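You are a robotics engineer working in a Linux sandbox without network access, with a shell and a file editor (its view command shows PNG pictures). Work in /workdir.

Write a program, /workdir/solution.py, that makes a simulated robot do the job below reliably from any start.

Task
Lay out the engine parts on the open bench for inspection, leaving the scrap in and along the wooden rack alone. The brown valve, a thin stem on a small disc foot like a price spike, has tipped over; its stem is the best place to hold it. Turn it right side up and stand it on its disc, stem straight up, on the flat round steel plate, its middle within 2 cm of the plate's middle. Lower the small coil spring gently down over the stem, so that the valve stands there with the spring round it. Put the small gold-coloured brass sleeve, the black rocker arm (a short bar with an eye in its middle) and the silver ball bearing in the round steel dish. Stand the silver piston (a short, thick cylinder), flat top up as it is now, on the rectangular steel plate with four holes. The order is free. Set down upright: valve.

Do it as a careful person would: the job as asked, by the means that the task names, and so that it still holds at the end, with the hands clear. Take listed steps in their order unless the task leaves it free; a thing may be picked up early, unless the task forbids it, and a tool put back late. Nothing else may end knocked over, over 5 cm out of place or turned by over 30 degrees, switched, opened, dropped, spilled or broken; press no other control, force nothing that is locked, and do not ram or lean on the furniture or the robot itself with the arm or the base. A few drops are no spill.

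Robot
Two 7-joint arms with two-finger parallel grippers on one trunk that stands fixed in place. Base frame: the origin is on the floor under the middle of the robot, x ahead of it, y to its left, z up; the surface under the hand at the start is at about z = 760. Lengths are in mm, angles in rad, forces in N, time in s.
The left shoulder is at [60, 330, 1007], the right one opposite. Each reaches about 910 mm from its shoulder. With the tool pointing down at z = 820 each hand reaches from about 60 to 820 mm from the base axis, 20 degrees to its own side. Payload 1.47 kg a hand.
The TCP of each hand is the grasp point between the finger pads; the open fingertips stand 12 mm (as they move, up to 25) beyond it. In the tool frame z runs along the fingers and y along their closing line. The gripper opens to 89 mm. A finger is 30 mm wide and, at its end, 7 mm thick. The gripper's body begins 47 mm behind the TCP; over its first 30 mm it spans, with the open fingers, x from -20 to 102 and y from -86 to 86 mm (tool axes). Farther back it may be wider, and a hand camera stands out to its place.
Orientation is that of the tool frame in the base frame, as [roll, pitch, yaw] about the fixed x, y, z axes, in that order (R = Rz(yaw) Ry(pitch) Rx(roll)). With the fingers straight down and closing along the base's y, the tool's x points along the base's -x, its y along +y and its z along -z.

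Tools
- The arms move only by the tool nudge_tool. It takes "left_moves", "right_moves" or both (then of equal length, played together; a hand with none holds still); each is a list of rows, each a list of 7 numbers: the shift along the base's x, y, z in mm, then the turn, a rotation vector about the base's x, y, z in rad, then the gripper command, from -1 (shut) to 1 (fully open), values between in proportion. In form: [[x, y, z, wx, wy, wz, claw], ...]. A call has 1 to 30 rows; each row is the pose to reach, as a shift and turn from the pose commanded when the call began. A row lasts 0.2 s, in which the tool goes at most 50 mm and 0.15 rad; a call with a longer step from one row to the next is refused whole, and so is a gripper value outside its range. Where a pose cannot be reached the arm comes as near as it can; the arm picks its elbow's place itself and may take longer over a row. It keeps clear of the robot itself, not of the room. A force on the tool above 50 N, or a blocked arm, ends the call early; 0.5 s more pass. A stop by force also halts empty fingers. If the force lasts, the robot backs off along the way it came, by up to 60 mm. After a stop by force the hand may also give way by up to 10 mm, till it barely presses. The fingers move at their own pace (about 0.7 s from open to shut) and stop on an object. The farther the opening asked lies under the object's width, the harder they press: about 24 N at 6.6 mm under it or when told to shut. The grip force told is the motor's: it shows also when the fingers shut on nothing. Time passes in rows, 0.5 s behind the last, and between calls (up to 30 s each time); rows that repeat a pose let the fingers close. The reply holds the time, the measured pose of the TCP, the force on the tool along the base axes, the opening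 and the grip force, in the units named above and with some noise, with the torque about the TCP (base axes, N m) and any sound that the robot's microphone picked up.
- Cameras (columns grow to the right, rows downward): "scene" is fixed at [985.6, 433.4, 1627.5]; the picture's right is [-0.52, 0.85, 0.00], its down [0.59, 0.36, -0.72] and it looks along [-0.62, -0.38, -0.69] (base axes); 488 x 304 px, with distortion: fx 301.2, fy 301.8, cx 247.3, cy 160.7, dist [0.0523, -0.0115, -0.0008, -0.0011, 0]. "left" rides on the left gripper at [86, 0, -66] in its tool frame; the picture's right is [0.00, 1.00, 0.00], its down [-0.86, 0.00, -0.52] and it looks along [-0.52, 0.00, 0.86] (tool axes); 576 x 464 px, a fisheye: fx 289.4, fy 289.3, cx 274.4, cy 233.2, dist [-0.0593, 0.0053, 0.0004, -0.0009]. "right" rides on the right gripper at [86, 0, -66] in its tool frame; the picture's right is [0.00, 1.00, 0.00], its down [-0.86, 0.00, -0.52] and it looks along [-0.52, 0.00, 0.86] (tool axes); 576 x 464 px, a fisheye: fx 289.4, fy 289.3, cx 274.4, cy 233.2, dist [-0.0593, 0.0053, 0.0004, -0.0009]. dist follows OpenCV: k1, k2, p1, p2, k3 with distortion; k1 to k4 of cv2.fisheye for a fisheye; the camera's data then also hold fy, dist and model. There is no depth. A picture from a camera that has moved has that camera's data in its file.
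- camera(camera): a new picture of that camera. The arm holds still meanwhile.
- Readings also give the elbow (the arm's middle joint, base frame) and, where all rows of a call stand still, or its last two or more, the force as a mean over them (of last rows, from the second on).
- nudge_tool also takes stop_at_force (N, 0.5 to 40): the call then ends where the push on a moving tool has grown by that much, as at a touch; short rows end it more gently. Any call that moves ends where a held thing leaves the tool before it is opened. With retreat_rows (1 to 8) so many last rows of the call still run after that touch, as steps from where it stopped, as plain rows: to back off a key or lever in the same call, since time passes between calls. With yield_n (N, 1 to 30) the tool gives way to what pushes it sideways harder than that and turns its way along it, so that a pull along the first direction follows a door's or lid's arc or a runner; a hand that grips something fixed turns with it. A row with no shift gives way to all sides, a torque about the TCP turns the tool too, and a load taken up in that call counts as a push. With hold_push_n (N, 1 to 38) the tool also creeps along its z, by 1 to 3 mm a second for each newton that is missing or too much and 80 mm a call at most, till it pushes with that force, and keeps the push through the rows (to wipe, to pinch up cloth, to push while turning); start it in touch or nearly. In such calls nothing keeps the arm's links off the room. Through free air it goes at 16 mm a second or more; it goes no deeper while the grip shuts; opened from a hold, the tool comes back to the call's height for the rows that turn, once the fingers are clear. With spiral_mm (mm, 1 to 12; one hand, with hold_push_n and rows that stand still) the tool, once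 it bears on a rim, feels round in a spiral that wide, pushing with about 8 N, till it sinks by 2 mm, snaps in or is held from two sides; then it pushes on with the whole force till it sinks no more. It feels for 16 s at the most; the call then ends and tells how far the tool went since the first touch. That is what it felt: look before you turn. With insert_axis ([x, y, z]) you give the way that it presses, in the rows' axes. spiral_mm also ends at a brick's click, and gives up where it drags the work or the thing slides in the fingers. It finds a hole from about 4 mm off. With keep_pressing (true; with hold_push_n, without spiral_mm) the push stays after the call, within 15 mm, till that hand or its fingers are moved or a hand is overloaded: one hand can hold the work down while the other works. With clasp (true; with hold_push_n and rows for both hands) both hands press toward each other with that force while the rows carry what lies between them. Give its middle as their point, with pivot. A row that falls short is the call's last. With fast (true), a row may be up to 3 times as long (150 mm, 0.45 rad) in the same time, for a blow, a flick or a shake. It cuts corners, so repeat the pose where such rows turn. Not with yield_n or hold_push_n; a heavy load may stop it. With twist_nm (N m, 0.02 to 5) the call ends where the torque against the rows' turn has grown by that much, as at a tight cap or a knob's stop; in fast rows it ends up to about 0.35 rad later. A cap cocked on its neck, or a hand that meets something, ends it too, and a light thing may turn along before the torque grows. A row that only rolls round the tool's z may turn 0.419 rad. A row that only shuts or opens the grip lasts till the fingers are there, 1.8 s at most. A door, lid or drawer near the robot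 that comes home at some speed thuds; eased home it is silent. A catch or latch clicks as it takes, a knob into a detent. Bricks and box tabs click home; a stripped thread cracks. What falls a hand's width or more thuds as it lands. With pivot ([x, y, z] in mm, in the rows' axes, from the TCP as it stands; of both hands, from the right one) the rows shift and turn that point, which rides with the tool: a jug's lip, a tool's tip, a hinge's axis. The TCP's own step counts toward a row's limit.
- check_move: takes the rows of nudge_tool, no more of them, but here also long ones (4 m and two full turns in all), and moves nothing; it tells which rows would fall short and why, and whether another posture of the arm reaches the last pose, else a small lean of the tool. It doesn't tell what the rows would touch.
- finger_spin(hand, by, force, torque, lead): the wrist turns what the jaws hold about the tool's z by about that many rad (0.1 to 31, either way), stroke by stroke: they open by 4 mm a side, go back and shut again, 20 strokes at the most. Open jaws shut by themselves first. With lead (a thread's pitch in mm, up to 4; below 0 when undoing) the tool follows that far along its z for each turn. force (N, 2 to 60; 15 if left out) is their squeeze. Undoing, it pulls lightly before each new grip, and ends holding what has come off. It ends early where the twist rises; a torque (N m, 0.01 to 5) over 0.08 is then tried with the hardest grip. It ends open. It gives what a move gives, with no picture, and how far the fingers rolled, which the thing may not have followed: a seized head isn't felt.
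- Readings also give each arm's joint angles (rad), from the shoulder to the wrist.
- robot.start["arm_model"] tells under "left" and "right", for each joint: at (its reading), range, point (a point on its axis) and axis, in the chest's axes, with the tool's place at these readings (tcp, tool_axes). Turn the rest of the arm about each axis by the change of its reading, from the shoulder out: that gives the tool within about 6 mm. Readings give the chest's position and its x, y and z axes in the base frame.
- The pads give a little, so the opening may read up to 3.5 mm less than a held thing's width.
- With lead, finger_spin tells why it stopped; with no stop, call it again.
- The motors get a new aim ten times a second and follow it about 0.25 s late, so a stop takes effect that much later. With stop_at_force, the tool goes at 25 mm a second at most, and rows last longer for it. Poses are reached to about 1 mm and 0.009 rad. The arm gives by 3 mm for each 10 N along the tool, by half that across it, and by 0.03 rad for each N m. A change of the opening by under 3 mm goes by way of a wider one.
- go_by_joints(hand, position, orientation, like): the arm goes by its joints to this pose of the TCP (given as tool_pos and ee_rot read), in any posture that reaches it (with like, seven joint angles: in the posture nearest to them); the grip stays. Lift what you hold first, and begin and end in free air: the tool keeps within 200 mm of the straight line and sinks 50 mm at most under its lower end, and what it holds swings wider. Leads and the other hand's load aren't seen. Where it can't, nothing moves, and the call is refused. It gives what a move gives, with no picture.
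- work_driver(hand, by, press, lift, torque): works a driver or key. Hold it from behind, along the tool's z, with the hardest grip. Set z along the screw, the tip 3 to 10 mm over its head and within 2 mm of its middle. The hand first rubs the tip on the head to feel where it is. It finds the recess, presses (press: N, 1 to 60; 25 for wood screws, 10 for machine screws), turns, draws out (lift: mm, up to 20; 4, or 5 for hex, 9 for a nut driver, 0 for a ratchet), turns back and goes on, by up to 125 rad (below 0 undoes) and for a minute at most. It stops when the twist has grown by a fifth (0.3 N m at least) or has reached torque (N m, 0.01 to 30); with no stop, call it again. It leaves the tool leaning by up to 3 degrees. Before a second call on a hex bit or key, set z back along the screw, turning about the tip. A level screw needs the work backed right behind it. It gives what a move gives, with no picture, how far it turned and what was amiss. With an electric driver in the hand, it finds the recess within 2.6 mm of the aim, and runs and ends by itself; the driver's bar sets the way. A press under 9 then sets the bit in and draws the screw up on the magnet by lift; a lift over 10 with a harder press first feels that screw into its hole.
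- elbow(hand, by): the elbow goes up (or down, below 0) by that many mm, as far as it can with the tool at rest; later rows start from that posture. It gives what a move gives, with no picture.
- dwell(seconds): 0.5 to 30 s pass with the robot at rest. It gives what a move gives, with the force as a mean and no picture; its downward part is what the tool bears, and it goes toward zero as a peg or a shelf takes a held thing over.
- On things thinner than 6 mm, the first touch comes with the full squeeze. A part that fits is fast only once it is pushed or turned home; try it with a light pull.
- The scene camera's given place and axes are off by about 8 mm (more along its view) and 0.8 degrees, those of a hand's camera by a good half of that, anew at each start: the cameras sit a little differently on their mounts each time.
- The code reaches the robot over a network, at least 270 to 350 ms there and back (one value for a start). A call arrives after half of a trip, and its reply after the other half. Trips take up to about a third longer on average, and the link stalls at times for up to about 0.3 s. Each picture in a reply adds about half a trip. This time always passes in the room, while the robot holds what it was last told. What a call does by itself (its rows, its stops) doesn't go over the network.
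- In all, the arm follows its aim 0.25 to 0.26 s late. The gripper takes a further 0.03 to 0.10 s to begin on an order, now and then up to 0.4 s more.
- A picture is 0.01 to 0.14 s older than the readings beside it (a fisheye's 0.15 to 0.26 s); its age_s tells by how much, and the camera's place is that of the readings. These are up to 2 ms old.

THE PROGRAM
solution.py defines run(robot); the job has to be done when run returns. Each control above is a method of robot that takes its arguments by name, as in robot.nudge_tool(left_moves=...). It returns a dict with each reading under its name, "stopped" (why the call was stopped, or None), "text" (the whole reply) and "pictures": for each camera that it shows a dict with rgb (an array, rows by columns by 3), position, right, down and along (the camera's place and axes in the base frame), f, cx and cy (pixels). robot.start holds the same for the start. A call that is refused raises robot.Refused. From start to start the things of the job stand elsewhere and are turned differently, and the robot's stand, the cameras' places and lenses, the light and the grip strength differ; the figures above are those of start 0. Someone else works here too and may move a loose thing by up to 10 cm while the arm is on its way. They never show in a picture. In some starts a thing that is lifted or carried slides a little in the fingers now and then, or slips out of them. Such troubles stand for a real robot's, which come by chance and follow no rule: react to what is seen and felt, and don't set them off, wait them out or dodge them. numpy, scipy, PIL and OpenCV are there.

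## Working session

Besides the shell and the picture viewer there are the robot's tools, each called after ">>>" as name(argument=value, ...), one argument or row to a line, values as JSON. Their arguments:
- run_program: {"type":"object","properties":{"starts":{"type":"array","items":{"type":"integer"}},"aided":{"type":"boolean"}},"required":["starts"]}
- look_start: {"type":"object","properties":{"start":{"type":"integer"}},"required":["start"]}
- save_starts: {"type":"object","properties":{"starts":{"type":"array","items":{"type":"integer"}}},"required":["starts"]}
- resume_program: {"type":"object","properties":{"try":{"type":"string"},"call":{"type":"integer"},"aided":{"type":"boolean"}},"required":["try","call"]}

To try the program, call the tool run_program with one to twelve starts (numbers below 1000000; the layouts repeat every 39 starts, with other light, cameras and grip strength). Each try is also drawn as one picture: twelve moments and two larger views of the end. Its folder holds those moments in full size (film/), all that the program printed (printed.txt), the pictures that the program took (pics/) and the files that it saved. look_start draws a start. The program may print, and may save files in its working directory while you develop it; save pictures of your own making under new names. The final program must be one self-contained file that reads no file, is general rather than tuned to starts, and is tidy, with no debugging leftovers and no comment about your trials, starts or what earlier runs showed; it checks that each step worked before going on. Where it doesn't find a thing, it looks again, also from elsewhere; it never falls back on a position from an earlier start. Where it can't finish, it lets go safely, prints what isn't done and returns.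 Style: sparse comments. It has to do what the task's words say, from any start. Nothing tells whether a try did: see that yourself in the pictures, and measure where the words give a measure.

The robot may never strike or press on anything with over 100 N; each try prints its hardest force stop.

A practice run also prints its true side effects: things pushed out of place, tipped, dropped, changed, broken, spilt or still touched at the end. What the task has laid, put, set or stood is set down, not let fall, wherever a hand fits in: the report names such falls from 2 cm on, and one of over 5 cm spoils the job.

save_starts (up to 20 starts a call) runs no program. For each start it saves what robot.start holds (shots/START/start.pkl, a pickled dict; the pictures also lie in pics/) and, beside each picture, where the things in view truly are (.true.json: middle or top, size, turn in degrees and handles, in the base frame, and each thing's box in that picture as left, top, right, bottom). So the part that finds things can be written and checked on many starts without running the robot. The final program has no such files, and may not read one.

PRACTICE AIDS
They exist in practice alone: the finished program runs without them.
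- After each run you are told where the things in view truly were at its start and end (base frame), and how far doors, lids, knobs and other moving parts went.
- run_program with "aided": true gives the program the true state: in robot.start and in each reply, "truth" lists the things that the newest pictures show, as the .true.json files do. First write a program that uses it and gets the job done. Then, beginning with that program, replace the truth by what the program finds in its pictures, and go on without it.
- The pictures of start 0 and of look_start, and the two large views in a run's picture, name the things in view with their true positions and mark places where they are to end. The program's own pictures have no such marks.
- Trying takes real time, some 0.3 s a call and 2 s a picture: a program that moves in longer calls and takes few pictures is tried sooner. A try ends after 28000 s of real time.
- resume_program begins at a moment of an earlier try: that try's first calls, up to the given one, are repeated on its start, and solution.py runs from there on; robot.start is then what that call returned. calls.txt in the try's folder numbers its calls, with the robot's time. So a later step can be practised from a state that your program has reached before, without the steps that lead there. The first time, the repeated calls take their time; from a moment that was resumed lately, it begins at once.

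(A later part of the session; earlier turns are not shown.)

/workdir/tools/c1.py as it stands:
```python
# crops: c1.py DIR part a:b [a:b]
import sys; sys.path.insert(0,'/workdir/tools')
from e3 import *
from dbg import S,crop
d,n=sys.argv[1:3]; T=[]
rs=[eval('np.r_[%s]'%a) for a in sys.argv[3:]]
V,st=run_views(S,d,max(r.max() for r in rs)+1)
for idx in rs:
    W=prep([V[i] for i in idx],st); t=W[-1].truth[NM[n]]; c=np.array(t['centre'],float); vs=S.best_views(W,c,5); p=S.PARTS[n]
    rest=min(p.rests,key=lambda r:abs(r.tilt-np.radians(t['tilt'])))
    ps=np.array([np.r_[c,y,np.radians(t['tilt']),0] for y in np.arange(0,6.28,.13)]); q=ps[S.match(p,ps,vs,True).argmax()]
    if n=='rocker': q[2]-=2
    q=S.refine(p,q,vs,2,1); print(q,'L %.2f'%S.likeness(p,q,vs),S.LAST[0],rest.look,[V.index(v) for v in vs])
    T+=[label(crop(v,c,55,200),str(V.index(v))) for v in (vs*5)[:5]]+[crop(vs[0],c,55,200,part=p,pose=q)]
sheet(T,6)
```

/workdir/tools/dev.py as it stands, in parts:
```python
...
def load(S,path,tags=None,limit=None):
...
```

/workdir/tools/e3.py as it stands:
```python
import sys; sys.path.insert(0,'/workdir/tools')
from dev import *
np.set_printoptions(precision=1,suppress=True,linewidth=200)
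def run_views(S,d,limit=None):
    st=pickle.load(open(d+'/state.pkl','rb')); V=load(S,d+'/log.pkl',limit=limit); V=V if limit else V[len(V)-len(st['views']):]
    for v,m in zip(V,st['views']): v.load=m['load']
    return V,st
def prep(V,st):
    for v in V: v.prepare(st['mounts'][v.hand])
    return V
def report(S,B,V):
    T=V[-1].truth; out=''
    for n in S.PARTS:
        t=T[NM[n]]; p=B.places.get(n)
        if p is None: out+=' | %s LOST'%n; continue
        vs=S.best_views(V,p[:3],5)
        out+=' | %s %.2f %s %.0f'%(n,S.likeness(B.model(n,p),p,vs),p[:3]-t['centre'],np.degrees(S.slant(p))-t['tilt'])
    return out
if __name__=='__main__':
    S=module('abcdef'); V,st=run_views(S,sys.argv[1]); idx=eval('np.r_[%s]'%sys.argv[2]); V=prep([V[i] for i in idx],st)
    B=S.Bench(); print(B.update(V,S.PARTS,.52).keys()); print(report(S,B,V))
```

>>> run_program(
  starts=[72,5,23,35,3,19,6,17,36,94,11,12],
  aided=true,
)

```text
start 72: the program ran to its end; ended at 1115 s after 419 calls; force stops 0; side effects: none; picture: runs/011_start72/film.png
truly, at the start (base frame, mm): burnt valve middle [457.0, -20.0, 807.0], turned -90.0 degrees; thrust plate middle [473.0, 70.0, 763.0], turned 100.0 degrees; valve spring middle [573.0, -88.0, 778.0], turned -15.0 degrees; brass bush middle [396.0, -185.0, 770.0], turned -137.0 degrees; steel parts dish middle [555.0, 305.0, 773.0], turned 107.0 degrees; rocker arm middle [462.0, 503.0, 771.0], turned -1.0 degrees; piston middle [824.0, 241.0, 782.0], turned 166.0 degrees; sump plate middle [593.0, 129.0, 764.0], turned -93.0 degrees; ball bearing middle [463.0, -31.0, 766.0], turned 136.0 degrees
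truly, at the end (base frame, mm): burnt valve middle [457.0, -20.0, 807.0], turned -91.0 degrees; thrust plate middle [473.0, 70.0, 763.0], turned 100.0 degrees; valve spring middle [573.0, -88.0, 778.0], turned -15.0 degrees; brass bush middle [527.0, 306.0, 774.0], turned -167.0 degrees; steel parts dish middle [554.0, 306.0, 773.0], turned 108.0 degrees; rocker arm middle [563.0, 330.0, 775.0], turned -22.0 degrees; piston middle [593.0, 129.0, 790.0], turned 152.0 degrees; sump plate middle [593.0, 129.0, 764.0], turned -93.0 degrees; ball bearing middle [463.0, -31.0, 766.0], turned 136.0 degrees
truly, parts that move: carton flap turns from 0 (shut) to 150 (open) degrees: -0 at the start, -0 to -0 on the way, -0 at the end; degreaser spray bottle trigger turns from 0 (shut) to 20 (open) degrees: -0 at the start, -0 to -0 on the way, -0 at the end
Looking again: the fingers met something on their way down to the bearing
Looking again: the fingers met something on their way down to the bearing
Looking again: the fingers met something on their way down to the bearing
Looking again: the fingers met something on their way down to the bearing
Looking again: the fingers met something on their way down to the bearing
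Looking again: the fingers met something on their way down to the bearing
Looking again: the fingers met something on their way down to the bearing
Not done: bearing, valve, spring

start 5: the program ran to its end; ended at 577 s after 257 calls; force stops 0; side effects: none; picture: runs/011_start5/film.png
truly, at the start (base frame, mm): burnt valve middle [407.0, -70.0, 795.0], turned -90.0 degrees; thrust plate middle [480.0, 58.0, 763.0], turned 63.0 degrees; valve spring middle [335.0, -233.0, 778.0], turned -35.0 degrees; brass bush middle [344.0, -62.0, 770.0], turned 7.0 degrees; steel parts dish middle [311.0, 307.0, 773.0], turned -165.0 degrees; rocker arm middle [427.0, 426.0, 771.0], turned -56.0 degrees; piston middle [414.0, 167.0, 782.0], turned -98.0 degrees; sump plate middle [676.0, 173.0, 764.0], turned 29.0 degrees; ball bearing middle [416.0, -349.0, 766.0], turned 35.0 degrees
truly, at the end (base frame, mm): burnt valve middle [480.0, 59.0, 801.0], turned -88.0 degrees; thrust plate middle [480.0, 58.0, 763.0], turned 63.0 degrees; valve spring middle [480.0, 60.0, 787.0], turned -38.0 degrees; brass bush middle [294.0, 326.0, 774.0], turned 177.0 degrees; steel parts dish middle [312.0, 307.0, 773.0], turned -165.0 degrees; rocker arm middle [337.0, 321.0, 775.0], turned -50.0 degrees; piston middle [677.0, 174.0, 790.0], turned -117.0 degrees; sump plate middle [677.0, 173.0, 764.0], turned 29.0 degrees; ball bearing middle [310.0, 286.0, 770.0], turned 114.0 degrees; alternator pulley middle [247.0, 866.0, 878.0], turned to -0.0 degrees (shut 0.0, open 360.0)
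truly, parts that move: alternator pulley turns from 0 (shut) to 360 (open) degrees: -0 at the start, -0 to -0 on the way, -0 at the end; carton flap turns from 0 (shut) to 150 (open) degrees: -0 at the start, -0 to -0 on the way, -0 at the end; degreaser spray bottle trigger turns from 0 (shut) to 20 (open) degrees: -0 at the start, -0 to -0 on the way, -0 at the end
Looking again: the piston slipped out of the fingers
Looking again: the piston met something on its way down
All parts are laid out.

start 23: the program ran to its end; ended at 587 s after 242 calls; force stops 0; side effects: none; picture: runs/011_start23/film.png
truly, at the start (base frame, mm): burnt valve middle [457.0, -20.0, 795.0], turned -90.0 degrees; thrust plate middle [471.0, 94.0, 763.0], turned 149.0 degrees; valve spring middle [543.0, -97.0, 778.0], turned 77.0 degrees; brass bush middle [460.0, -266.0, 770.0], turned -22.0 degrees; steel parts dish middle [601.0, 327.0, 773.0], turned 97.0 degrees; rocker arm middle [421.0, 284.0, 771.0], turned 79.0 degrees; piston middle [626.0, -121.0, 782.0], turned -125.0 degrees; sump plate middle [824.0, 252.0, 764.0], turned -19.0 degrees; ball bearing middle [445.0, -149.0, 766.0], turned 64.0 degrees
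truly, at the end (base frame, mm): burnt valve middle [473.0, 94.0, 801.0], turned -90.0 degrees; thrust plate middle [471.0, 94.0, 763.0], turned 149.0 degrees; valve spring middle [474.0, 94.0, 787.0], turned 27.0 degrees; brass bush middle [598.0, 354.0, 774.0], turned -169.0 degrees; steel parts dish middle [600.0, 328.0, 773.0], turned 98.0 degrees; rocker arm middle [627.0, 323.0, 775.0], turned 75.0 degrees; piston middle [824.0, 251.0, 790.0], turned -125.0 degrees; sump plate middle [824.0, 252.0, 764.0], turned -19.0 degrees; ball bearing middle [583.0, 317.0, 770.0], turned -7.0 degrees
truly, parts that move: carton flap turns from 0 (shut) to 150 (open) degrees: -0 at the start, -0 to -0 on the way, -0 at the end
Looking again: the bearing slipped out of the fingers
Looking again: the spring slipped out of the fingers
All parts are laid out.

start 35: the program ran to its end; ended at 369 s after 158 calls; force stops 0; side effects: none; picture: runs/011_start35/film.png
truly, at the start (base frame, mm): burnt valve middle [407.0, -70.0, 795.0], turned -90.0 degrees; thrust plate middle [464.0, 66.0, 763.0], turned -173.0 degrees; valve spring middle [470.0, -366.0, 778.0], turned -138.0 degrees; brass bush middle [493.0, -280.0, 770.0], turned 106.0 degrees; steel parts dish middle [470.0, 187.0, 773.0], turned -90.0 degrees; rocker arm middle [320.0, 139.0, 771.0], turned -108.0 degrees; piston middle [566.0, -212.0, 782.0], turned 30.0 degrees; sump plate middle [625.0, 193.0, 764.0], turned 89.0 degrees; ball bearing middle [645.0, -308.0, 766.0], turned 13.0 degrees
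truly, at the end (base frame, mm): burnt valve middle [465.0, 65.0, 801.0], turned -75.0 degrees; thrust plate middle [464.0, 66.0, 763.0], turned -173.0 degrees; valve spring middle [466.0, 66.0, 787.0], turned -141.0 degrees; brass bush middle [469.0, 159.0, 774.0], turned 132.0 degrees; steel parts dish middle [470.0, 186.0, 773.0], turned -89.0 degrees; rocker arm middle [447.0, 194.0, 775.0], turned -115.0 degrees; piston middle [626.0, 192.0, 790.0], turned 30.0 degrees; sump plate middle [625.0, 193.0, 764.0], turned 89.0 degrees; ball bearing middle [489.0, 192.0, 770.0], turned -131.0 degrees; alternator pulley middle [247.0, 866.0, 878.0], turned to -0.0 degrees (shut 0.0, open 360.0)
truly, parts that move: alternator pulley turns from 0 (shut) to 360 (open) degrees: -0 at the start, -0 to -0 on the way, -0 at the end; carton flap turns from 0 (shut) to 150 (open) degrees: -0 at the start, -0 to -0 on the way, -0 at the end
All parts are laid out.

start 3: the program ran to its end; ended at 558 s after 244 calls; force stops 0; side effects: none; picture: runs/011_start3/film.png
truly, at the start (base frame, mm): burnt valve middle [457.0, -70.0, 795.0], turned -90.0 degrees; thrust plate middle [382.0, 68.0, 763.0], turned -15.0 degrees; valve spring middle [491.0, -119.0, 778.0], turned -113.0 degrees; brass bush middle [318.0, -193.0, 770.0], turned 134.0 degrees; steel parts dish middle [566.0, 192.0, 773.0], turned 114.0 degrees; rocker arm middle [398.0, 257.0, 771.0], turned 128.0 degrees; piston middle [508.0, 37.0, 782.0], turned 165.0 degrees; sump plate middle [776.0, 197.0, 764.0], turned 93.0 degrees; ball bearing middle [416.0, -308.0, 766.0], turned 89.0 degrees
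truly, at the end (base frame, mm): burnt valve middle [383.0, 68.0, 801.0], turned -89.0 degrees; thrust plate middle [382.0, 68.0, 763.0], turned -15.0 degrees; valve spring middle [383.0, 69.0, 787.0], turned -114.0 degrees; brass bush middle [550.0, 210.0, 774.0], turned 153.0 degrees; steel parts dish middle [568.0, 193.0, 773.0], turned 114.0 degrees; rocker arm middle [588.0, 207.0, 775.0], turned 120.0 degrees; piston middle [777.0, 196.0, 790.0], turned 137.0 degrees; sump plate middle [776.0, 197.0, 764.0], turned 93.0 degrees; ball bearing middle [559.0, 173.0, 770.0], turned 138.0 degrees
truly, parts that move: alternator pulley turns from 0 (shut) to 360 (open) degrees: -0 at the start, -0 to -0 on the way, -0 at the end; carton flap turns from 0 (shut) to 150 (open) degrees: -0 at the start, -0 to -0 on the way, -0 at the end
Looking again: the piston slipped out of the fingers
Looking again: there is no way to carry the bearing
Looking again: the bearing slipped out of the fingers
All parts are laid out.

start 19: the program ran to its end; ended at 333 s after 155 calls; force stops 0; side effects: none; picture: runs/011_start19/film.png
truly, at the start (base frame, mm): burnt valve middle [457.0, -70.0, 795.0], turned -90.0 degrees; thrust plate middle [371.0, 99.0, 763.0], turned 62.0 degrees; valve spring middle [363.0, -96.0, 778.0], turned -108.0 degrees; brass bush middle [532.0, -39.0, 770.0], turned -162.0 degrees; steel parts dish middle [568.0, 91.0, 773.0], turned -75.0 degrees; rocker arm middle [473.0, 252.0, 771.0], turned -10.0 degrees; piston middle [643.0, 256.0, 782.0], turned 146.0 degrees; sump plate middle [780.0, 209.0, 764.0], turned 132.0 degrees; ball bearing middle [494.0, -99.0, 766.0], turned -91.0 degrees
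truly, at the end (base frame, mm): thrust plate middle [371.0, 99.0, 763.0], turned 62.0 degrees; valve spring middle [372.0, 100.0, 787.0], turned -118.0 degrees; brass bush middle [541.0, 87.0, 774.0], turned -142.0 degrees; steel parts dish middle [566.0, 90.0, 773.0], turned -74.0 degrees; rocker arm middle [573.0, 116.0, 775.0], turned -13.0 degrees; piston middle [780.0, 208.0, 790.0], turned 146.0 degrees; sump plate middle [780.0, 209.0, 764.0], turned 132.0 degrees; ball bearing middle [577.0, 71.0, 770.0], turned -91.0 degrees; alternator pulley middle [297.0, 866.0, 878.0], turned to -0.0 degrees (shut 0.0, open 360.0)
truly, parts that move: alternator pulley turns from 0 (shut) to 360 (open) degrees: -0 at the start, -0 to -0 on the way, -0 at the end; carton flap turns from 0 (shut) to 150 (open) degrees: -0 at the start, -0 to -0 on the way, -0 at the end; degreaser spray bottle trigger turns from 0 (shut) to 20 (open) degrees: -0 at the start, -0 to -0 on the way, -0 at the end
All parts are laid out.

start 6: the program ran to its end; ended at 456 s after 216 calls; force stops 0; side effects: none; picture: runs/011_start6/film.png
truly, at the start (base frame, mm): burnt valve middle [407.0, -70.0, 795.0], turned -90.0 degrees; thrust plate middle [316.0, 48.0, 763.0], turned 84.0 degrees; valve spring middle [339.0, -100.0, 778.0], turned 82.0 degrees; brass bush middle [491.0, -216.0, 770.0], turned 130.0 degrees; steel parts dish middle [431.0, 366.0, 773.0], turned 176.0 degrees; rocker arm middle [367.0, 260.0, 771.0], turned -144.0 degrees; piston middle [740.0, 213.0, 782.0], turned -116.0 degrees; sump plate middle [610.0, 234.0, 764.0], turned 172.0 degrees; ball bearing middle [457.0, -294.0, 766.0], turned 94.0 degrees
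truly, at the end (base frame, mm): burnt valve middle [316.0, 48.0, 801.0], turned -77.0 degrees; thrust plate middle [316.0, 48.0, 763.0], turned 84.0 degrees; valve spring middle [317.0, 47.0, 787.0], turned 112.0 degrees; brass bush middle [415.0, 344.0, 774.0], turned -163.0 degrees; steel parts dish middle [431.0, 366.0, 773.0], turned 177.0 degrees; rocker arm middle [419.0, 385.0, 775.0], turned -149.0 degrees; piston middle [610.0, 234.0, 790.0], turned -131.0 degrees; sump plate middle [610.0, 234.0, 764.0], turned 172.0 degrees; ball bearing middle [452.0, 358.0, 770.0], turned -64.0 degrees; alternator pulley middle [247.0, 866.0, 878.0], turned to -0.0 degrees (shut 0.0, open 360.0)
truly, parts that move: alternator pulley turns from 0 (shut) to 360 (open) degrees: -0 at the start, -0 to -0 on the way, -0 at the end; carton flap turns from 0 (shut) to 150 (open) degrees: -0 at the start, -0 to -0 on the way, -0 at the end; degreaser spray bottle trigger turns from 0 (shut) to 20 (open) degrees: -0 at the start, -0 to -0 on the way, -0 at the end
Looking again: the valve is not where it was
All parts are laid out.

start 17: the program ran to its end; ended at 446 s after 201 calls; force stops 0; side effects: none; picture: runs/011_start17/film.png
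truly, at the start (base frame, mm): burnt valve middle [407.0, -70.0, 795.0], turned -90.0 degrees; thrust plate middle [312.0, -20.0, 763.0], turned -92.0 degrees; valve spring middle [443.0, -175.0, 778.0], turned 31.0 degrees; brass bush middle [393.0, -28.0, 770.0], turned 69.0 degrees; steel parts dish middle [513.0, 225.0, 773.0], turned -131.0 degrees; rocker arm middle [431.0, 360.0, 771.0], turned 50.0 degrees; piston middle [448.0, 65.0, 782.0], turned -29.0 degrees; sump plate middle [692.0, 151.0, 764.0], turned -83.0 degrees; ball bearing middle [401.0, -275.0, 766.0], turned 100.0 degrees
truly, at the end (base frame, mm): burnt valve middle [312.0, -20.0, 801.0], turned -88.0 degrees; thrust plate middle [312.0, -20.0, 763.0], turned -92.0 degrees; valve spring middle [314.0, -21.0, 787.0], turned 77.0 degrees; brass bush middle [503.0, 199.0, 774.0], turned 30.0 degrees; steel parts dish middle [513.0, 223.0, 773.0], turned -129.0 degrees; rocker arm middle [494.0, 241.0, 775.0], turned 47.0 degrees; piston middle [693.0, 150.0, 790.0], turned -29.0 degrees; sump plate middle [692.0, 151.0, 764.0], turned -83.0 degrees; ball bearing middle [532.0, 221.0, 770.0], turned 140.0 degrees; alternator pulley middle [247.0, 866.0, 878.0], turned to -0.0 degrees (shut 0.0, open 360.0); dark oily rag middle [586.0, 497.0, 770.0]
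truly, parts that move: alternator pulley turns from 0 (shut) to 360 (open) degrees: -0 at the start, -0 to -0 on the way, -0 at the end; carton flap turns from 0 (shut) to 150 (open) degrees: -0 at the start, -0 to -0 on the way, -0 at the end; degreaser spray bottle trigger turns from 0 (shut) to 20 (open) degrees: -0 at the start, -0 to -0 on the way, -0 at the end
Looking again: the bearing is not where it was
All parts are laid out.

start 36: the program ran to its end; ended at 644 s after 293 calls; force stops 0; side effects: none; picture: runs/011_start36/film.png
truly, at the start (base frame, mm): burnt valve middle [407.0, -70.0, 795.0], turned -90.0 degrees; thrust plate middle [284.0, -38.0, 763.0], turned 94.0 degrees; valve spring middle [470.0, -299.0, 778.0], turned -145.0 degrees; brass bush middle [540.0, -279.0, 770.0], turned 80.0 degrees; steel parts dish middle [379.0, 340.0, 773.0], turned 88.0 degrees; rocker arm middle [614.0, 302.0, 771.0], turned -99.0 degrees; piston middle [385.0, 1.0, 782.0], turned -108.0 degrees; sump plate middle [544.0, 124.0, 764.0], turned -83.0 degrees; ball bearing middle [582.0, -205.0, 766.0], turned -39.0 degrees
truly, at the end (base frame, mm): burnt valve middle [285.0, -38.0, 801.0], turned -74.0 degrees; thrust plate middle [284.0, -38.0, 763.0], turned 94.0 degrees; valve spring middle [285.0, -39.0, 787.0], turned 170.0 degrees; brass bush middle [376.0, 363.0, 774.0], turned -168.0 degrees; steel parts dish middle [381.0, 339.0, 773.0], turned 88.0 degrees; rocker arm middle [404.0, 336.0, 775.0], turned -99.0 degrees; piston middle [545.0, 125.0, 790.0], turned -108.0 degrees; sump plate middle [544.0, 124.0, 764.0], turned -83.0 degrees; ball bearing middle [362.0, 326.0, 770.0], turned 22.0 degrees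; alternator pulley middle [247.0, 866.0, 878.0], turned to -0.0 degrees (shut 0.0, open 360.0)
truly, parts that move: alternator pulley turns from 0 (shut) to 360 (open) degrees: -0 at the start, -0 to -0 on the way, -0 at the end; carton flap turns from 0 (shut) to 150 (open) degrees: -0 at the start, -0 to -0 on the way, -0 at the end; degreaser spray bottle trigger turns from 0 (shut) to 20 (open) degrees: -0 at the start, -0 to -0 on the way, -0 at the end
Looking again: the bearing slipped out of the fingers
Looking again: the bearing is not where it was
All parts are laid out.

start 94: the program ran to its end; ended at 890 s after 381 calls; force stops 0; side effects: none; picture: runs/011_start94/film.png
truly, at the start (base frame, mm): burnt valve middle [438.0, 25.0, 771.0], turned -22.0 degrees; thrust plate middle [390.0, 9.0, 763.0], turned 139.0 degrees; valve spring middle [540.0, -291.0, 778.0], turned -178.0 degrees; brass bush middle [405.0, -119.0, 770.0], turned 93.0 degrees; steel parts dish middle [571.0, 335.0, 773.0], turned -6.0 degrees; rocker arm middle [350.0, 529.0, 771.0], turned 38.0 degrees; piston middle [464.0, 216.0, 782.0], turned 126.0 degrees; sump plate middle [600.0, 184.0, 764.0], turned -70.0 degrees; ball bearing middle [395.0, -286.0, 766.0], turned 70.0 degrees
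truly, at the end (base frame, mm): burnt valve middle [389.0, 10.0, 801.0], turned 15.0 degrees; thrust plate middle [390.0, 9.0, 763.0], turned 139.0 degrees; valve spring middle [389.0, 10.0, 787.0], turned -172.0 degrees; brass bush middle [594.0, 328.0, 774.0], turned 127.0 degrees; steel parts dish middle [570.0, 333.0, 773.0], turned -6.0 degrees; rocker arm middle [557.0, 312.0, 775.0], turned -31.0 degrees; piston middle [599.0, 184.0, 790.0], turned 126.0 degrees; sump plate middle [600.0, 184.0, 764.0], turned -70.0 degrees; ball bearing middle [520.0, 279.0, 781.0], turned 124.0 degrees
truly, parts that move: carton flap turns from 0 (shut) to 150 (open) degrees: -0 at the start, -0 to -0 on the way, -0 at the end; degreaser spray bottle trigger turns from 0 (shut) to 20 (open) degrees: -0 at the start, -0 to -0 on the way, -0 at the end; alternator pulley turns from 0 (shut) to 360 (open) degrees: -0 at the start, -0 to -0 on the way, -0 at the end
Looking again: the rocker slipped out of the fingers
Looking again: the bearing slipped out of the fingers
Looking again: the spring slipped out of the fingers
Looking again: the spring slipped out of the fingers
Not done: bearing

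start 11: the program ran to its end; ended at 499 s after 220 calls; force stops 0; side effects: none; picture: runs/011_start11/film.png
truly, at the start (base frame, mm): burnt valve middle [407.0, -120.0, 795.0], turned -90.0 degrees; thrust plate middle [317.0, 49.0, 763.0], turned 136.0 degrees; valve spring middle [613.0, -368.0, 778.0], turned -103.0 degrees; brass bush middle [372.0, -331.0, 770.0], turned 94.0 degrees; steel parts dish middle [348.0, 305.0, 773.0], turned -33.0 degrees; rocker arm middle [575.0, 119.0, 771.0], turned 145.0 degrees; piston middle [532.0, -16.0, 782.0], turned -177.0 degrees; sump plate middle [459.0, 94.0, 764.0], turned 21.0 degrees; ball bearing middle [385.0, -222.0, 766.0], turned -40.0 degrees
truly, at the end (base frame, mm): burnt valve middle [319.0, 46.0, 801.0], turned -73.0 degrees; thrust plate middle [317.0, 49.0, 763.0], turned 136.0 degrees; valve spring middle [318.0, 48.0, 787.0], turned -136.0 degrees; brass bush middle [327.0, 319.0, 774.0], turned 73.0 degrees; steel parts dish middle [350.0, 309.0, 773.0], turned -33.0 degrees; rocker arm middle [365.0, 330.0, 775.0], turned 142.0 degrees; piston middle [459.0, 94.0, 790.0], turned -177.0 degrees; sump plate middle [459.0, 94.0, 764.0], turned 21.0 degrees; ball bearing middle [354.0, 285.0, 770.0], turned 83.0 degrees; alternator pulley middle [247.0, 816.0, 878.0], turned to -0.0 degrees (shut 0.0, open 360.0); alternator middle [258.0, 820.0, 812.0], turned -68.0 degrees
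truly, parts that move: alternator pulley turns from 0 (shut) to 360 (open) degrees: -0 at the start, -0 to -0 on the way, -0 at the end; carton flap turns from 0 (shut) to 150 (open) degrees: -0 at the start, -0 to -0 on the way, -0 at the end
Looking again: the spring is not where it was
All parts are laid out.

start 12: the program ran to its end; ended at 487 s after 209 calls; force stops 0; side effects: none; picture: runs/011_start12/film.png
truly, at the start (base frame, mm): burnt valve middle [407.0, -70.0, 795.0], turned -90.0 degrees; thrust plate middle [419.0, 34.0, 763.0], turned 105.0 degrees; valve spring middle [596.0, 0.0, 778.0], turned 132.0 degrees; brass bush middle [325.0, -60.0, 770.0], turned -21.0 degrees; steel parts dish middle [363.0, 178.0, 773.0], turned -9.0 degrees; rocker arm middle [410.0, 426.0, 771.0], turned 28.0 degrees; piston middle [467.0, -73.0, 782.0], turned -100.0 degrees; sump plate middle [762.0, 213.0, 764.0], turned -65.0 degrees; ball bearing middle [478.0, -423.0, 766.0], turned 174.0 degrees
truly, at the end (base frame, mm): burnt valve middle [420.0, 36.0, 801.0], turned -77.0 degrees; thrust plate middle [419.0, 34.0, 763.0], turned 105.0 degrees; valve spring middle [421.0, 36.0, 787.0], turned 153.0 degrees; brass bush middle [382.0, 195.0, 774.0], turned -2.0 degrees; steel parts dish middle [364.0, 176.0, 773.0], turned -9.0 degrees; rocker arm middle [378.0, 156.0, 775.0], turned 30.0 degrees; piston middle [762.0, 213.0, 790.0], turned -70.0 degrees; sump plate middle [762.0, 213.0, 764.0], turned -65.0 degrees; ball bearing middle [345.0, 182.0, 770.0], turned 159.0 degrees; alternator pulley middle [247.0, 866.0, 878.0], turned to -0.0 degrees (shut 0.0, open 360.0); dark oily rag middle [586.0, 497.0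, 770.0]
truly, parts that move: alternator pulley turns from 0 (shut) to 360 (open) degrees: -0 at the start, -0 to -0 on the way, -0 at the end; carton flap turns from 0 (shut) to 150 (open) degrees: -0 at the start, -0 to -0 on the way, -0 at the end; degreaser spray bottle trigger turns from 0 (shut) to 20 (open) degrees: -0 at the start, -0 to -0 on the way, -0 at the end
Looking again: the left arm has no way there
Looking again: the sleeve is not where it was
Looking again: the spring is not where it was
All parts are laid out.
```

```bash
cd /workdir; cat > tools/n.sh <<'E'
#!/bin/bash
# troubles with context
for d in "$@"; do echo "== $d"; grep -n -B${B:-3} -A${A:-2} -E "TROUBLE|FAIL|REFUSED|Traceback" $d/notes.txt | cut -c1-${W:-260} | sed -E 's/^[0-9]+[-:]//'; done
E
chmod +x tools/n.sh; grep UPDATE runs/011_start72/notes.txt | head -8 | cut -c1-260; B=4 A=3 tools/n.sh runs/011_start{5,3,12,94}
```

```text
  39.6 UPDATE 12 views: dish 0.98  | sump plate 1.07  | round plate 0.92  | bearing 0.30 e[ 0.6 -0.1  0. ] dt0 | sleeve 0.87  | rocker 0.81  | spring 0.81  | valve 0.00  | piston 1.09  cpu 52
  76.4 UPDATE 14 views: bearing 0.46 e[ 0.9 -0.2  0. ] dt0 cpu 57
 121.8 UPDATE 26 views: dish 1.23  | sump plate 1.40  | round plate 1.23  | bearing 0.74 e[ 0.9 -0.   0. ] dt0 | sleeve 1.26  | rocker 1.21  | spring 1.39  | valve 0.00 e[ 93.1 132.7 -39.7] dt98 | piston 1.36  cpu 80
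 147.5 UPDATE 28 views: valve 0.00  cpu 96
 203.3 UPDATE 40 views: dish 1.23  | sump plate 1.38  | round plate 1.23  | bearing 0.90  | sleeve 1.28  | rocker 1.17  | spring 1.36  | valve 0.00  | piston 1.34  cpu 124
 344.1 UPDATE 4 views: dish 1.12  | sump plate 1.10  | round plate 1.16  | bearing 0.57 e[ 0.5 -0.1  0. ] dt0 | sleeve 1.18  | spring 1.06  | valve 0.54 e[0.3 1.1 0. ] dt0 | piston 1.22  cpu 138
 365.4 UPDATE 8 views: bearing 0.51 e[ 1.2 -0.3  0. ] dt0 | valve 0.01 e[220.3 488.  -39.7] dt98 cpu 149
 413.4 UPDATE 4 views: sump plate 1.10  | round plate 1.21  | bearing 0.57 e[ 0.7 -0.1  0. ] dt0 | sleeve 1.23  | spring 1.08  | valve 0.57 e[0.2 0.7 0. ] dt0 | piston 1.20  cpu 158
== runs/011_start5
  87.9    lower 0.2 xy [0.3 0. ] F [0.7, -0.3, 0.2]
  87.9    sighted piston L1.06 e[ 0.8 -0.5  0.5] dt0 pic 14
  90.6    opening 52.3
  95.8   ! nudge_tool stopped in row 14 (left hand): the held thing left the tool; the commanded pose is now the measured one []
  95.8   TROUBLE in carry the piston slipped out of the fingers
 114.8 UPDATE 4 views: sump plate 1.20  | round plate 1.37  | sleeve 1.13  | valve 1.33  | piston 1.06  cpu 61
 114.8 MOVE piston left -> sump plate cost 1 [593. 166. 796.] 3.14 0.00 [677. 173. 804.] 3.14 0.00 cpu 62
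 129.8    sighted piston L0.93 e[ 0.6 -0.7  0.5] dt0 pic 19
--
 140.8    opening 52.8
 144.6    sighted sump plate L1.09 e[ 0.7 -0.1  0. ] dt0 pic 21
 146.8    held e[-30.8   0.5  26.3] dt-1 lean -0.00 [  0.1  -0.1 -13.5]
 148.3    lower 26.2 xy [0.8 0.2] F [0.9, 0.8, -0.6]
 148.3   TROUBLE in set_down the piston met something on its way down
 150.4    held e[53.2  7.5 26.3] dt-1 lean -0.00 [  0.1  -0.1 -13.5]
 152.2    lower 26.1 xy [-0.1 -0.5] F [0.1, -0.1, 0.4]
 152.2   TROUBLE in set_down the piston met something on its way down
 180.1 UPDATE 5 views: sump plate 1.15  | round plate 1.33  | sleeve 1.17  | valve 1.33  | piston 0.95  cpu 78
 180.1 MOVE piston left -> sump plate cost 3 [594. 165. 796.] 2.09 0.00 [677. 173. 804.] 2.36 0.00 cpu 78
 204.7    sighted piston L1.03 e[0.6 0.1 0.7] dt1 pic 27
== runs/011_start3
  89.6    lower 0.1 xy [-0.7  1.2] F [1.2, -0.4, -0.2]
  89.6    sighted piston L0.97 e[-0.3 -0.4  0.5] dt0 pic 14
  92.4    opening 52.8
  95.0   ! nudge_tool stopped in row 5 (left hand): the held thing left the tool; the commanded pose is now the measured one []
  95.0   TROUBLE in carry the piston slipped out of the fingers
 116.7 UPDATE 4 views: dish 1.33  | sump plate 1.25  | round plate 1.29  | sleeve 1.22  | rocker 1.32  | spring 1.04  | valve 1.34  | piston 1.05  cpu 68
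 116.7 MOVE piston left -> sump plate cost 8 [499.  42. 796.] 2.09 0.20 [776. 199. 804.] 2.09 0.20 cpu 68
 140.6    sighted piston L1.03 e[0.5 0.3 0.5] dt0 pic 19
--
 228.5    lower -0.6 xy [0.5 0.5] F [-0.1, 0.2, 0.3]
 228.5    sighted bearing L0.87 e[ 0.6 -2.   0. ] dt0 pic 28
 230.8    opening 41.4
 238.7    sighted dish L1.09 e[ 1.2 -0.9  0. ] dt0 pic 29
 238.7   TROUBLE in carry there is no way to carry the bearing
 246.2    held e[134.2 455.1  19.4] dt-1 lean -0.00 [  0.8   0.1 -19.6]
 250.7    lower -0.2 xy [ 1.4 -0.1] F [0.3, 0.8, 0.2]
 291.6 UPDATE 8 views: dish 1.18  | sump plate 1.06  | round plate 1.32  | bearing 1.35  | sleeve 1.16  | rocker 0.86  | spring 1.25  | valve 1.31  | piston 1.23  cpu 83
--
 317.2    lower 0.5 xy [-0.5  1. ] F [0.1, 0.0, -0.1]
 317.2    sighted bearing L0.86 e[ 0.8 -1.6  0. ] dt0 pic 39
 319.9    opening 41.2
 325.1   ! nudge_tool stopped in row 11 (right hand): the held thing left the tool; the commanded pose is now the measured one []
 325.1   TROUBLE in carry the bearing slipped out of the fingers
 344.1 UPDATE 4 views: dish 1.19  | round plate 1.37  | bearing 1.05  | rocker 0.59 e[ 0.6 -1.2 -2. ] dt0 | spring 1.19  | valve 1.23  cpu 92
 344.1 MOVE bearing right -> dish cost 15 [ 481. -247.  786.] -2.88 0.00 [559. 177. 790.] -2.09 0.00 cpu 93
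 356.7    sighted bearing L1.08 e[ 0.6 -1.4  0. ] dt0 pic 44
== runs/011_start12
 113.9    sighted piston L0.85 e[-0.4  0.3  0.5] dt0 pic 16
 113.9    sighted sump plate L0.57 e[-0.5 -0.7  0. ] dt0 pic 16
 113.9 MOVE rocker left -> dish cost 11 [409. 425. 787.] 3.63 0.00 [350. 199. 791.] 3.67 0.00 cpu 54
 116.0   ! nudge_tool None ['left hand out of reach, approached as far as the arm can: row 1 (row 1: the arm is stretched; short by 8.0 mm and 0.0 rad)']
 116.0   TROUBLE in swing the left arm has no way there
 119.1   ! nudge_tool None ['left hand out of reach, approached as far as the arm can: row 2 (row 2: the arm is stretched; short by 15.0 mm and 0.0 rad)']
 132.4 UPDATE 4 views: dish 1.34  | sump plate 1.16  | round plate 1.29  | spring 1.16  | piston 1.07  cpu 56
 132.4 MOVE rocker left -> dish cost 12 [409. 425. 787.] 3.63 0.00 [377. 159. 791.] 3.75 0.00 cpu 57
--
 244.0    opening 21.9
 249.4    sighted dish L1.08 e[1.  0.3 0. ] dt0 pic 31
 251.8    held e[-28.1  -8.5   5.6] dt-1 lean 0.00 [ -0.6  -0.5 -19.8]
 256.8    lower -0.2 xy [ 0.1 -0.3] F [-0.1, 0.3, 0.1]
 260.9    sighted FAIL sleeve L0.17 e[0.1 0.4 0. ] dt0 pic 32
 285.3 UPDATE 4 views: dish 1.09  | sump plate 0.93  | round plate 1.35  | bearing 1.06  | sleeve 1.03  | rocker 0.90  | spring 1.27  | valve 1.34  | piston 1.08  cpu 81
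 285.3 MOVE valve left -> round plate cost 0 [407. -70. 820.] 1.83 0.00 [419.  33. 826.] 1.83 0.00 cpu 81
 301.6    sighted valve L0.71 e[-0.5 -0.3  0. ] dt0 pic 37
--
 328.7    sighted round plate L0.87 e[ 0.3 -0.1  0. ] dt0 pic 40
 328.7 MOVE spring left -> valve cost 5 [596.  -0. 798.] 4.19 0.00 [419.  36. 807.] 4.19 0.00 cpu 83
 339.2    sighted spring L1.08 e[-0.8 -0.4  0. ] dt0 pic 41
 347.7    lower 0.9 xy [-0.3 -0.4] F [-0.1, -0.1, -0.5]
 347.7    sighted FAIL spring L-0.45 e[-20.8 -83.4   0. ] dt0 pic 42
 347.7   TROUBLE in pick the spring is not where it was
 370.0 UPDATE 4 views: dish 1.18  | sump plate 1.00  | round plate 1.33  | bearing 0.86  | sleeve 0.96  | spring 0.72 e[-0.1  0.3  0. ] dt0 | valve 1.28  | piston 1.11  cpu 98
 395.2 UPDATE 6 views: spring 0.78 e[-0.2  0.3  0. ] dt0 cpu 108
 395.2 MOVE spring left -> valve cost 2 [616.  83. 798.] 2.62 0.00 [420.  36. 807.] 2.88 0.00 cpu 108
== runs/011_start94
 119.8    sighted rocker L1.09 e[ 0.7 -0.9 -2. ] dt0 pic 17
 128.4    lower -0.5 xy [-0.  -0.1] F [0.4, 0.1, 0.9]
 128.4    sighted rocker L0.95 e[ 1.8 -0.3 -2. ] dt0 pic 18
 130.7    opening 21.8
 132.4   TROUBLE in carry the rocker slipped out of the fingers
 152.1 UPDATE 4 views: dish 1.33  | sump plate 0.91  | round plate 1.16  | rocker 0.90  | valve 1.07 e[ 0.8 -1.3 -3.7] dt-5 | piston 1.26  cpu 61
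 152.1 MOVE rocker left -> dish cost 4 [345. 531. 787.] 3.95 0.00 [559. 315. 791.] 2.62 0.00 cpu 63
 164.4    sighted rocker L1.08 e[ 1.2 -0.8 -2. ] dt0 pic 23
--
 254.3    lower -0.7 xy [0.5 0.4] F [0.6, 0.4, 0.2]
 254.3    sighted bearing L0.99 e[-1.  -0.1  0. ] dt0 pic 32
 256.8    opening 42.2
 262.2   ! nudge_tool stopped in row 12 (left hand): the held thing left the tool; the commanded pose is now the measured one []
 262.2   TROUBLE in carry the bearing slipped out of the fingers
 280.4 UPDATE 4 views: dish 1.31  | sump plate 1.08  | round plate 1.11  | bearing 0.00  | rocker 0.98  | valve 0.89 e[-0.6 -0.5 -1.1] dt-2 | piston 1.15  cpu 82
 324.1 UPDATE 12 views: dish 1.27  | sump plate 1.19  | round plate 1.15  | bearing 0.00  | sleeve 1.17  | rocker 1.02  | spring 1.24  | valve 1.08 e[-0.4  0.2 -0.3] dt-1 | piston 1.25  cpu 96
 376.4 UPDATE 24 views: dish 1.22  | sump plate 1.25  | round plate 1.18  | bearing 0.00  | sleeve 1.13  | rocker 1.10  | spring 1.33  | valve 1.14 e[-0.4  0.3  0.2] dt-1 | piston 1.20  cpu 108
--
 542.9    lower -0.7 xy [0.1 0.2] F [0.0, 0.3, 0.3]
 542.9    sighted spring L0.90 e[ 0.4 -1.3  0. ] dt0 pic 78
 545.3    opening 21.1
 549.3   ! nudge_tool stopped in row 8 (right hand): the held thing left the tool; the commanded pose is now the measured one []
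 549.3   TROUBLE in carry the spring slipped out of the fingers
 567.5 UPDATE 4 views: sump plate 0.84  | round plate 1.35  | bearing 0.02 e[ 312.3 -145.5  -15. ] dt-90 | spring 0.86 e[-1.4 -0.3  0.5] dt0 | valve 1.05  | piston 1.14 e[ 0.5 -2.6  0.5] dt0 cpu 150
 567.5 MOVE spring right -> None cost 58 [ 535. -262.  791.] -3.09 -0.30 [444. -97. 788.] -1.57 1.27 cpu 155
 596.6    sighted spring L0.99 e[-1.4 -0.5  0.5] dt0 pic 83
 605.2    lower 0.3 xy [-0.1 -0.6] F [-0.2, 0.2, -0.2]
 605.2    sighted spring L0.94 e[-3.  -0.8  0.5] dt0 pic 84
 607.4    opening 20.9
 612.8   ! nudge_tool stopped in row 14 (right hand): the held thing left the tool; the commanded pose is now the measured one []
 612.8   TROUBLE in carry the spring slipped out of the fingers
 629.9 UPDATE 4 views: sump plate 0.93  | round plate 1.27  | bearing 0.11 e[ 309.  -143.9  -15. ] dt-90 | spring 0.98  | valve 1.14  | piston 1.14  cpu 165
 629.9 MOVE spring right -> valve cost 0 [ 461. -219.  798.] -2.62 0.00 [389.  10. 807.] -2.62 0.00 cpu 165
 643.7    sighted spring L1.00 e[-1.  -1.4  0. ] dt0 pic 89
```

```bash
cd /workdir && export OMP_NUM_THREADS=1 OPENBLAS_NUM_THREADS=1 && python3 tools/c1.py runs/011_start72 valve 0:12 0:16 0:28 
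```

```text
[457.48 -18.65 807.07   3.9    0.     0.  ] L 0.67 [0.42 0.31 0.4  0.05 0.53 0.35 0.42 0.11] (0.47, 0.55, 0.36, 0.38, 0.1) [8, 7, 0, 5, 11]
[457.62 -19.52 807.32   2.99   0.     0.  ] L 0.66 [0.42 0.32 0.39 0.01 0.53 0.37 0.43 0.12] (0.47, 0.55, 0.36, 0.38, 0.1) [12, 13, 8, 7, 0]
[457.5  -19.05 806.98   4.42   0.     0.  ] L 0.61 [0.39 0.28 0.37 0.   0.52 0.36 0.43 0.12] (0.47, 0.55, 0.36, 0.38, 0.1) [12, 13, 26, 8, 16]
```

View /workdir/view/s.png

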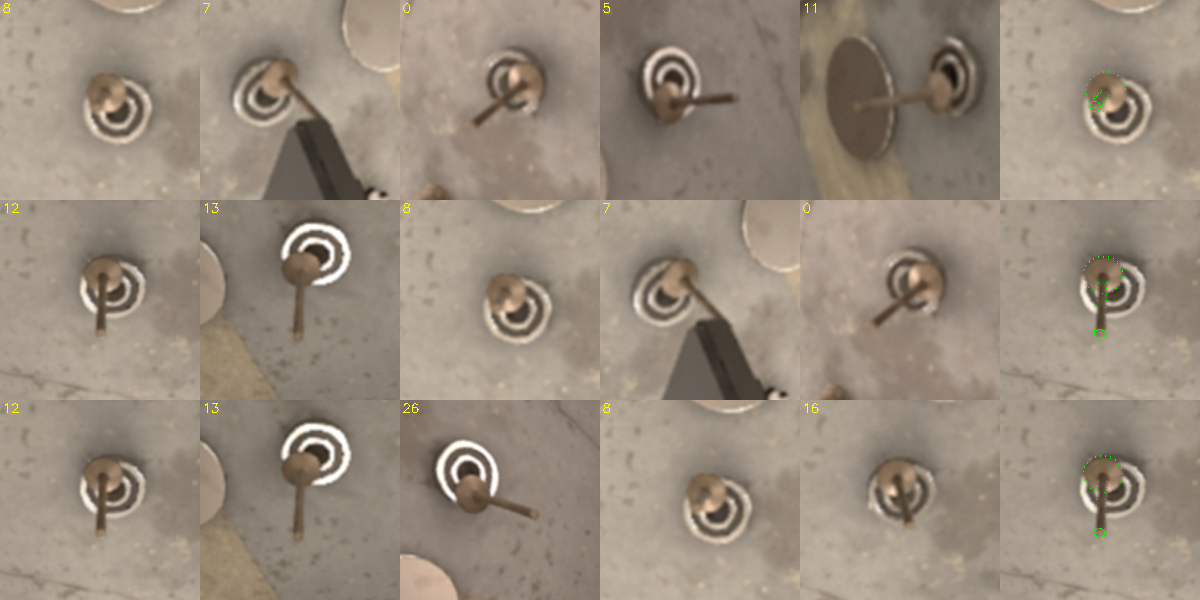

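```bash
cd /workdir && export OMP_NUM_THREADS=1 OPENBLAS_NUM_THREADS=1 && python3 - <<'E'
import pickle
L=pickle.load(open('runs/011_start5/log.pkl','rb'))
for tag,r in L:
    if 'left_opening' in r and 138<r['t']<160: print(r['t'],r['left_tool_pos'],r['left_wrist_force'],r['left_opening'],r['stopped'])
E
grep -n "" runs/011_start5/calls.txt | sed -n 58,68p | cut -c1-260; python3 tools/c1.py runs/011_start94 bearing 33:37 33:57 37:57
```

```text
138.4 [593.8, 165.3, 796.3] [-0.1, 0.2, -0.8] 65.9 None
140.8 [593.6, 165.3, 796.0] [0.2, -0.2, -0.7] 52.8 None
142.5 [594.7, 165.4, 830.8] [-0.1, 0.0, -0.7] 52.8 None
144.6 [646.3, 173.5, 830.8] [0.2, 0.6, -1.1] 52.8 None
146.8 [676.0, 173.3, 830.4] [0.4, -0.5, 0.6] 52.8 None
148.3 [677.6, 173.1, 830.3] [0.9, 0.8, -0.6] 52.8 stopped in row 3 (left hand): the force on the tool changed by as much as was asked; the commanded pose now lies on the row's line, as far along as the tool got
150.4 [592.5, 166.3, 830.7] [-0.1, 0.7, -1.6] 52.8 None
152.2 [593.1, 165.2, 822.2] [0.1, -0.1, 0.4] 52.8 stopped in row 5 (left hand): the force on the tool changed by as much as was asked; the commanded pose now lies on the row's line, as far along as the tool got
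153.5 [592.8, 165.0, 822.1] [-0.9, 0.6, 0.8] 52.8 stopped in row 2 (left hand): the force on the tool changed by as much as was asked; the commanded pose now lies on the row's line, as far along as the tool got
154.9 [592.0, 164.0, 822.1] [0.8, 0.6, -0.3] 66.2 None
156.2 [592.0, 164.0, 822.1] [-0.1, 0.4, 0.4] 66.2 None
158.0 [591.7, 164.1, 883.4] [-1.3, 0.6, 0.0] 66.2 None
159.6 [590.5, 165.1, 956.2] [0.8, -0.9, 0.6] 66.2 None
58:58 140.8 s nudge_tool
59:59 142.5 s nudge_tool
60:60 144.6 s nudge_tool
61:61 144.9 s camera
62:62 146.8 s nudge_tool
63:63 148.3 s nudge_tool
64:64 150.4 s nudge_tool
65:65 152.2 s nudge_tool
66:66 153.5 s nudge_tool
67:67 154.9 s nudge_tool
68:68 156.2 s nudge_tool
[520.46 279.09 781.17   3.75   1.57   0.  ] L 0.28 [0.38 0.2  0.32 0.   0.52 0.03 0.04 0.02] (0.64, 0.63, 0.15, 0.06, 0.02) [33, 35, 36]
[520.91 279.06 781.71   0.62   1.57   0.  ] L 0.31 [ 0.39  0.26  0.29  0.    0.52 -0.01  0.01  0.01] (0.64, 0.63, 0.15, 0.06, 0.02) [55, 33, 35, 50, 52]
[520.44 278.81 781.42   0.63   1.57   0.  ] L 0.22 [0.34 0.14 0.33 0.   0.53 0.06 0.01 0.01] (0.64, 0.63, 0.15, 0.06, 0.02) [55, 50, 52, 46, 51]
```

View /workdir/view/s.png

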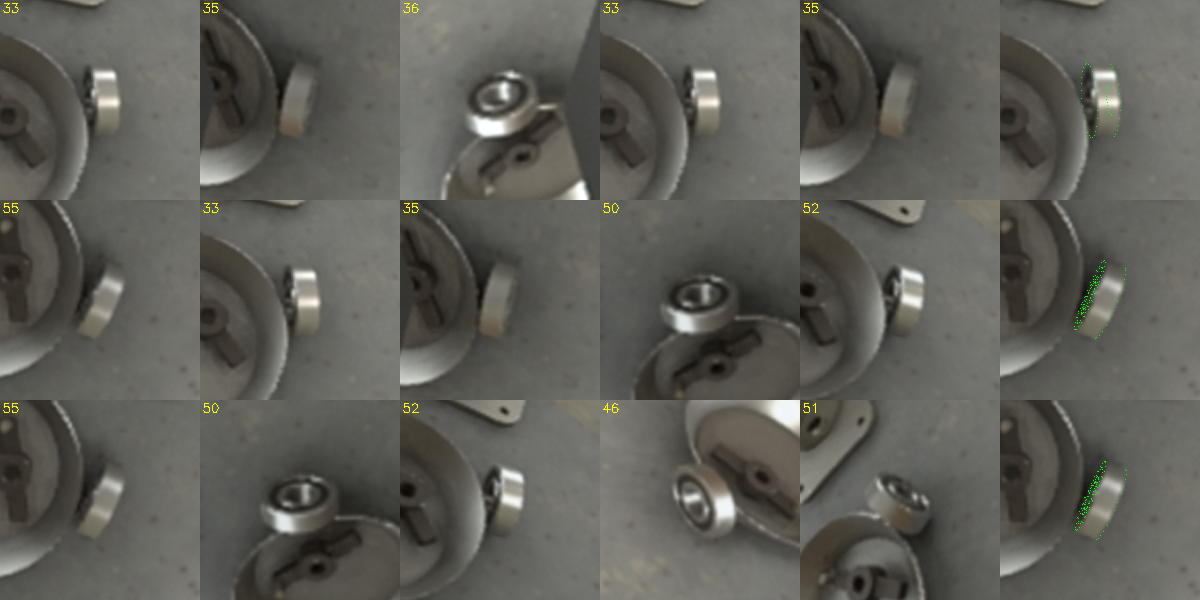

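```bash
cd /workdir && ls runs/011_start5/pics/*.png | sed -n 17,32p | xargs -n1 basename | tr '\n' ' '; python3 - <<'E'
import cv2,glob,numpy as np,pickle
fs=sorted(glob.glob('runs/011_start5/pics/*.png'))[3:]
cv2.imwrite('view/s.png',np.hstack([cv2.imread(fs[i])[100:440,90:470] for i in (19,20,28)]))
L=pickle.load(open('runs/011_start5/log.pkl','rb'))
for tag,r in L:
    if 138<r.get('t',0)<160:
        for t in r.get('truth',[]):
            if t['name']=='piston': print(r['t'],t['centre'],t['tilt'],r.get('left_tool_pos'))
E
```

```text
045_left.png 057_left.png 059_left.png 062_left.png 064_left.png 069_left.png 073_left.png 078_left.png 092_left.png 094_left.png 096_left.png 099_left.png 102_right.png 108_left.png 112_left.png 116_left.png 138.4 [593.0, 166.0, 782.0] 0 [593.8, 165.3, 796.3]
140.8 [593.0, 165.0, 783.0] 0 [593.6, 165.3, 796.0]
142.5 [594.0, 165.0, 817.0] 0 [594.7, 165.4, 830.8]
144.6 [647.0, 173.0, 791.0] 1 [646.3, 173.5, 830.8]
146.8 [677.0, 173.0, 791.0] 1 [676.0, 173.3, 830.4]
148.3 [678.0, 173.0, 791.0] 1 [677.6, 173.1, 830.3]
150.4 [593.0, 166.0, 791.0] 1 [592.5, 166.3, 830.7]
152.2 [594.0, 165.0, 783.0] 1 [593.1, 165.2, 822.2]
153.5 [593.0, 165.0, 783.0] 0 [592.8, 165.0, 822.1]
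154.9 [593.0, 165.0, 782.0] 0 [592.0, 164.0, 822.1]
156.2 [593.0, 165.0, 782.0] 0 [592.0, 164.0, 822.1]
158.0 [593.0, 165.0, 782.0] 0 [591.7, 164.1, 883.4]
159.6 [593.0, 165.0, 782.0] 0 [590.5, 165.1, 956.2]
```

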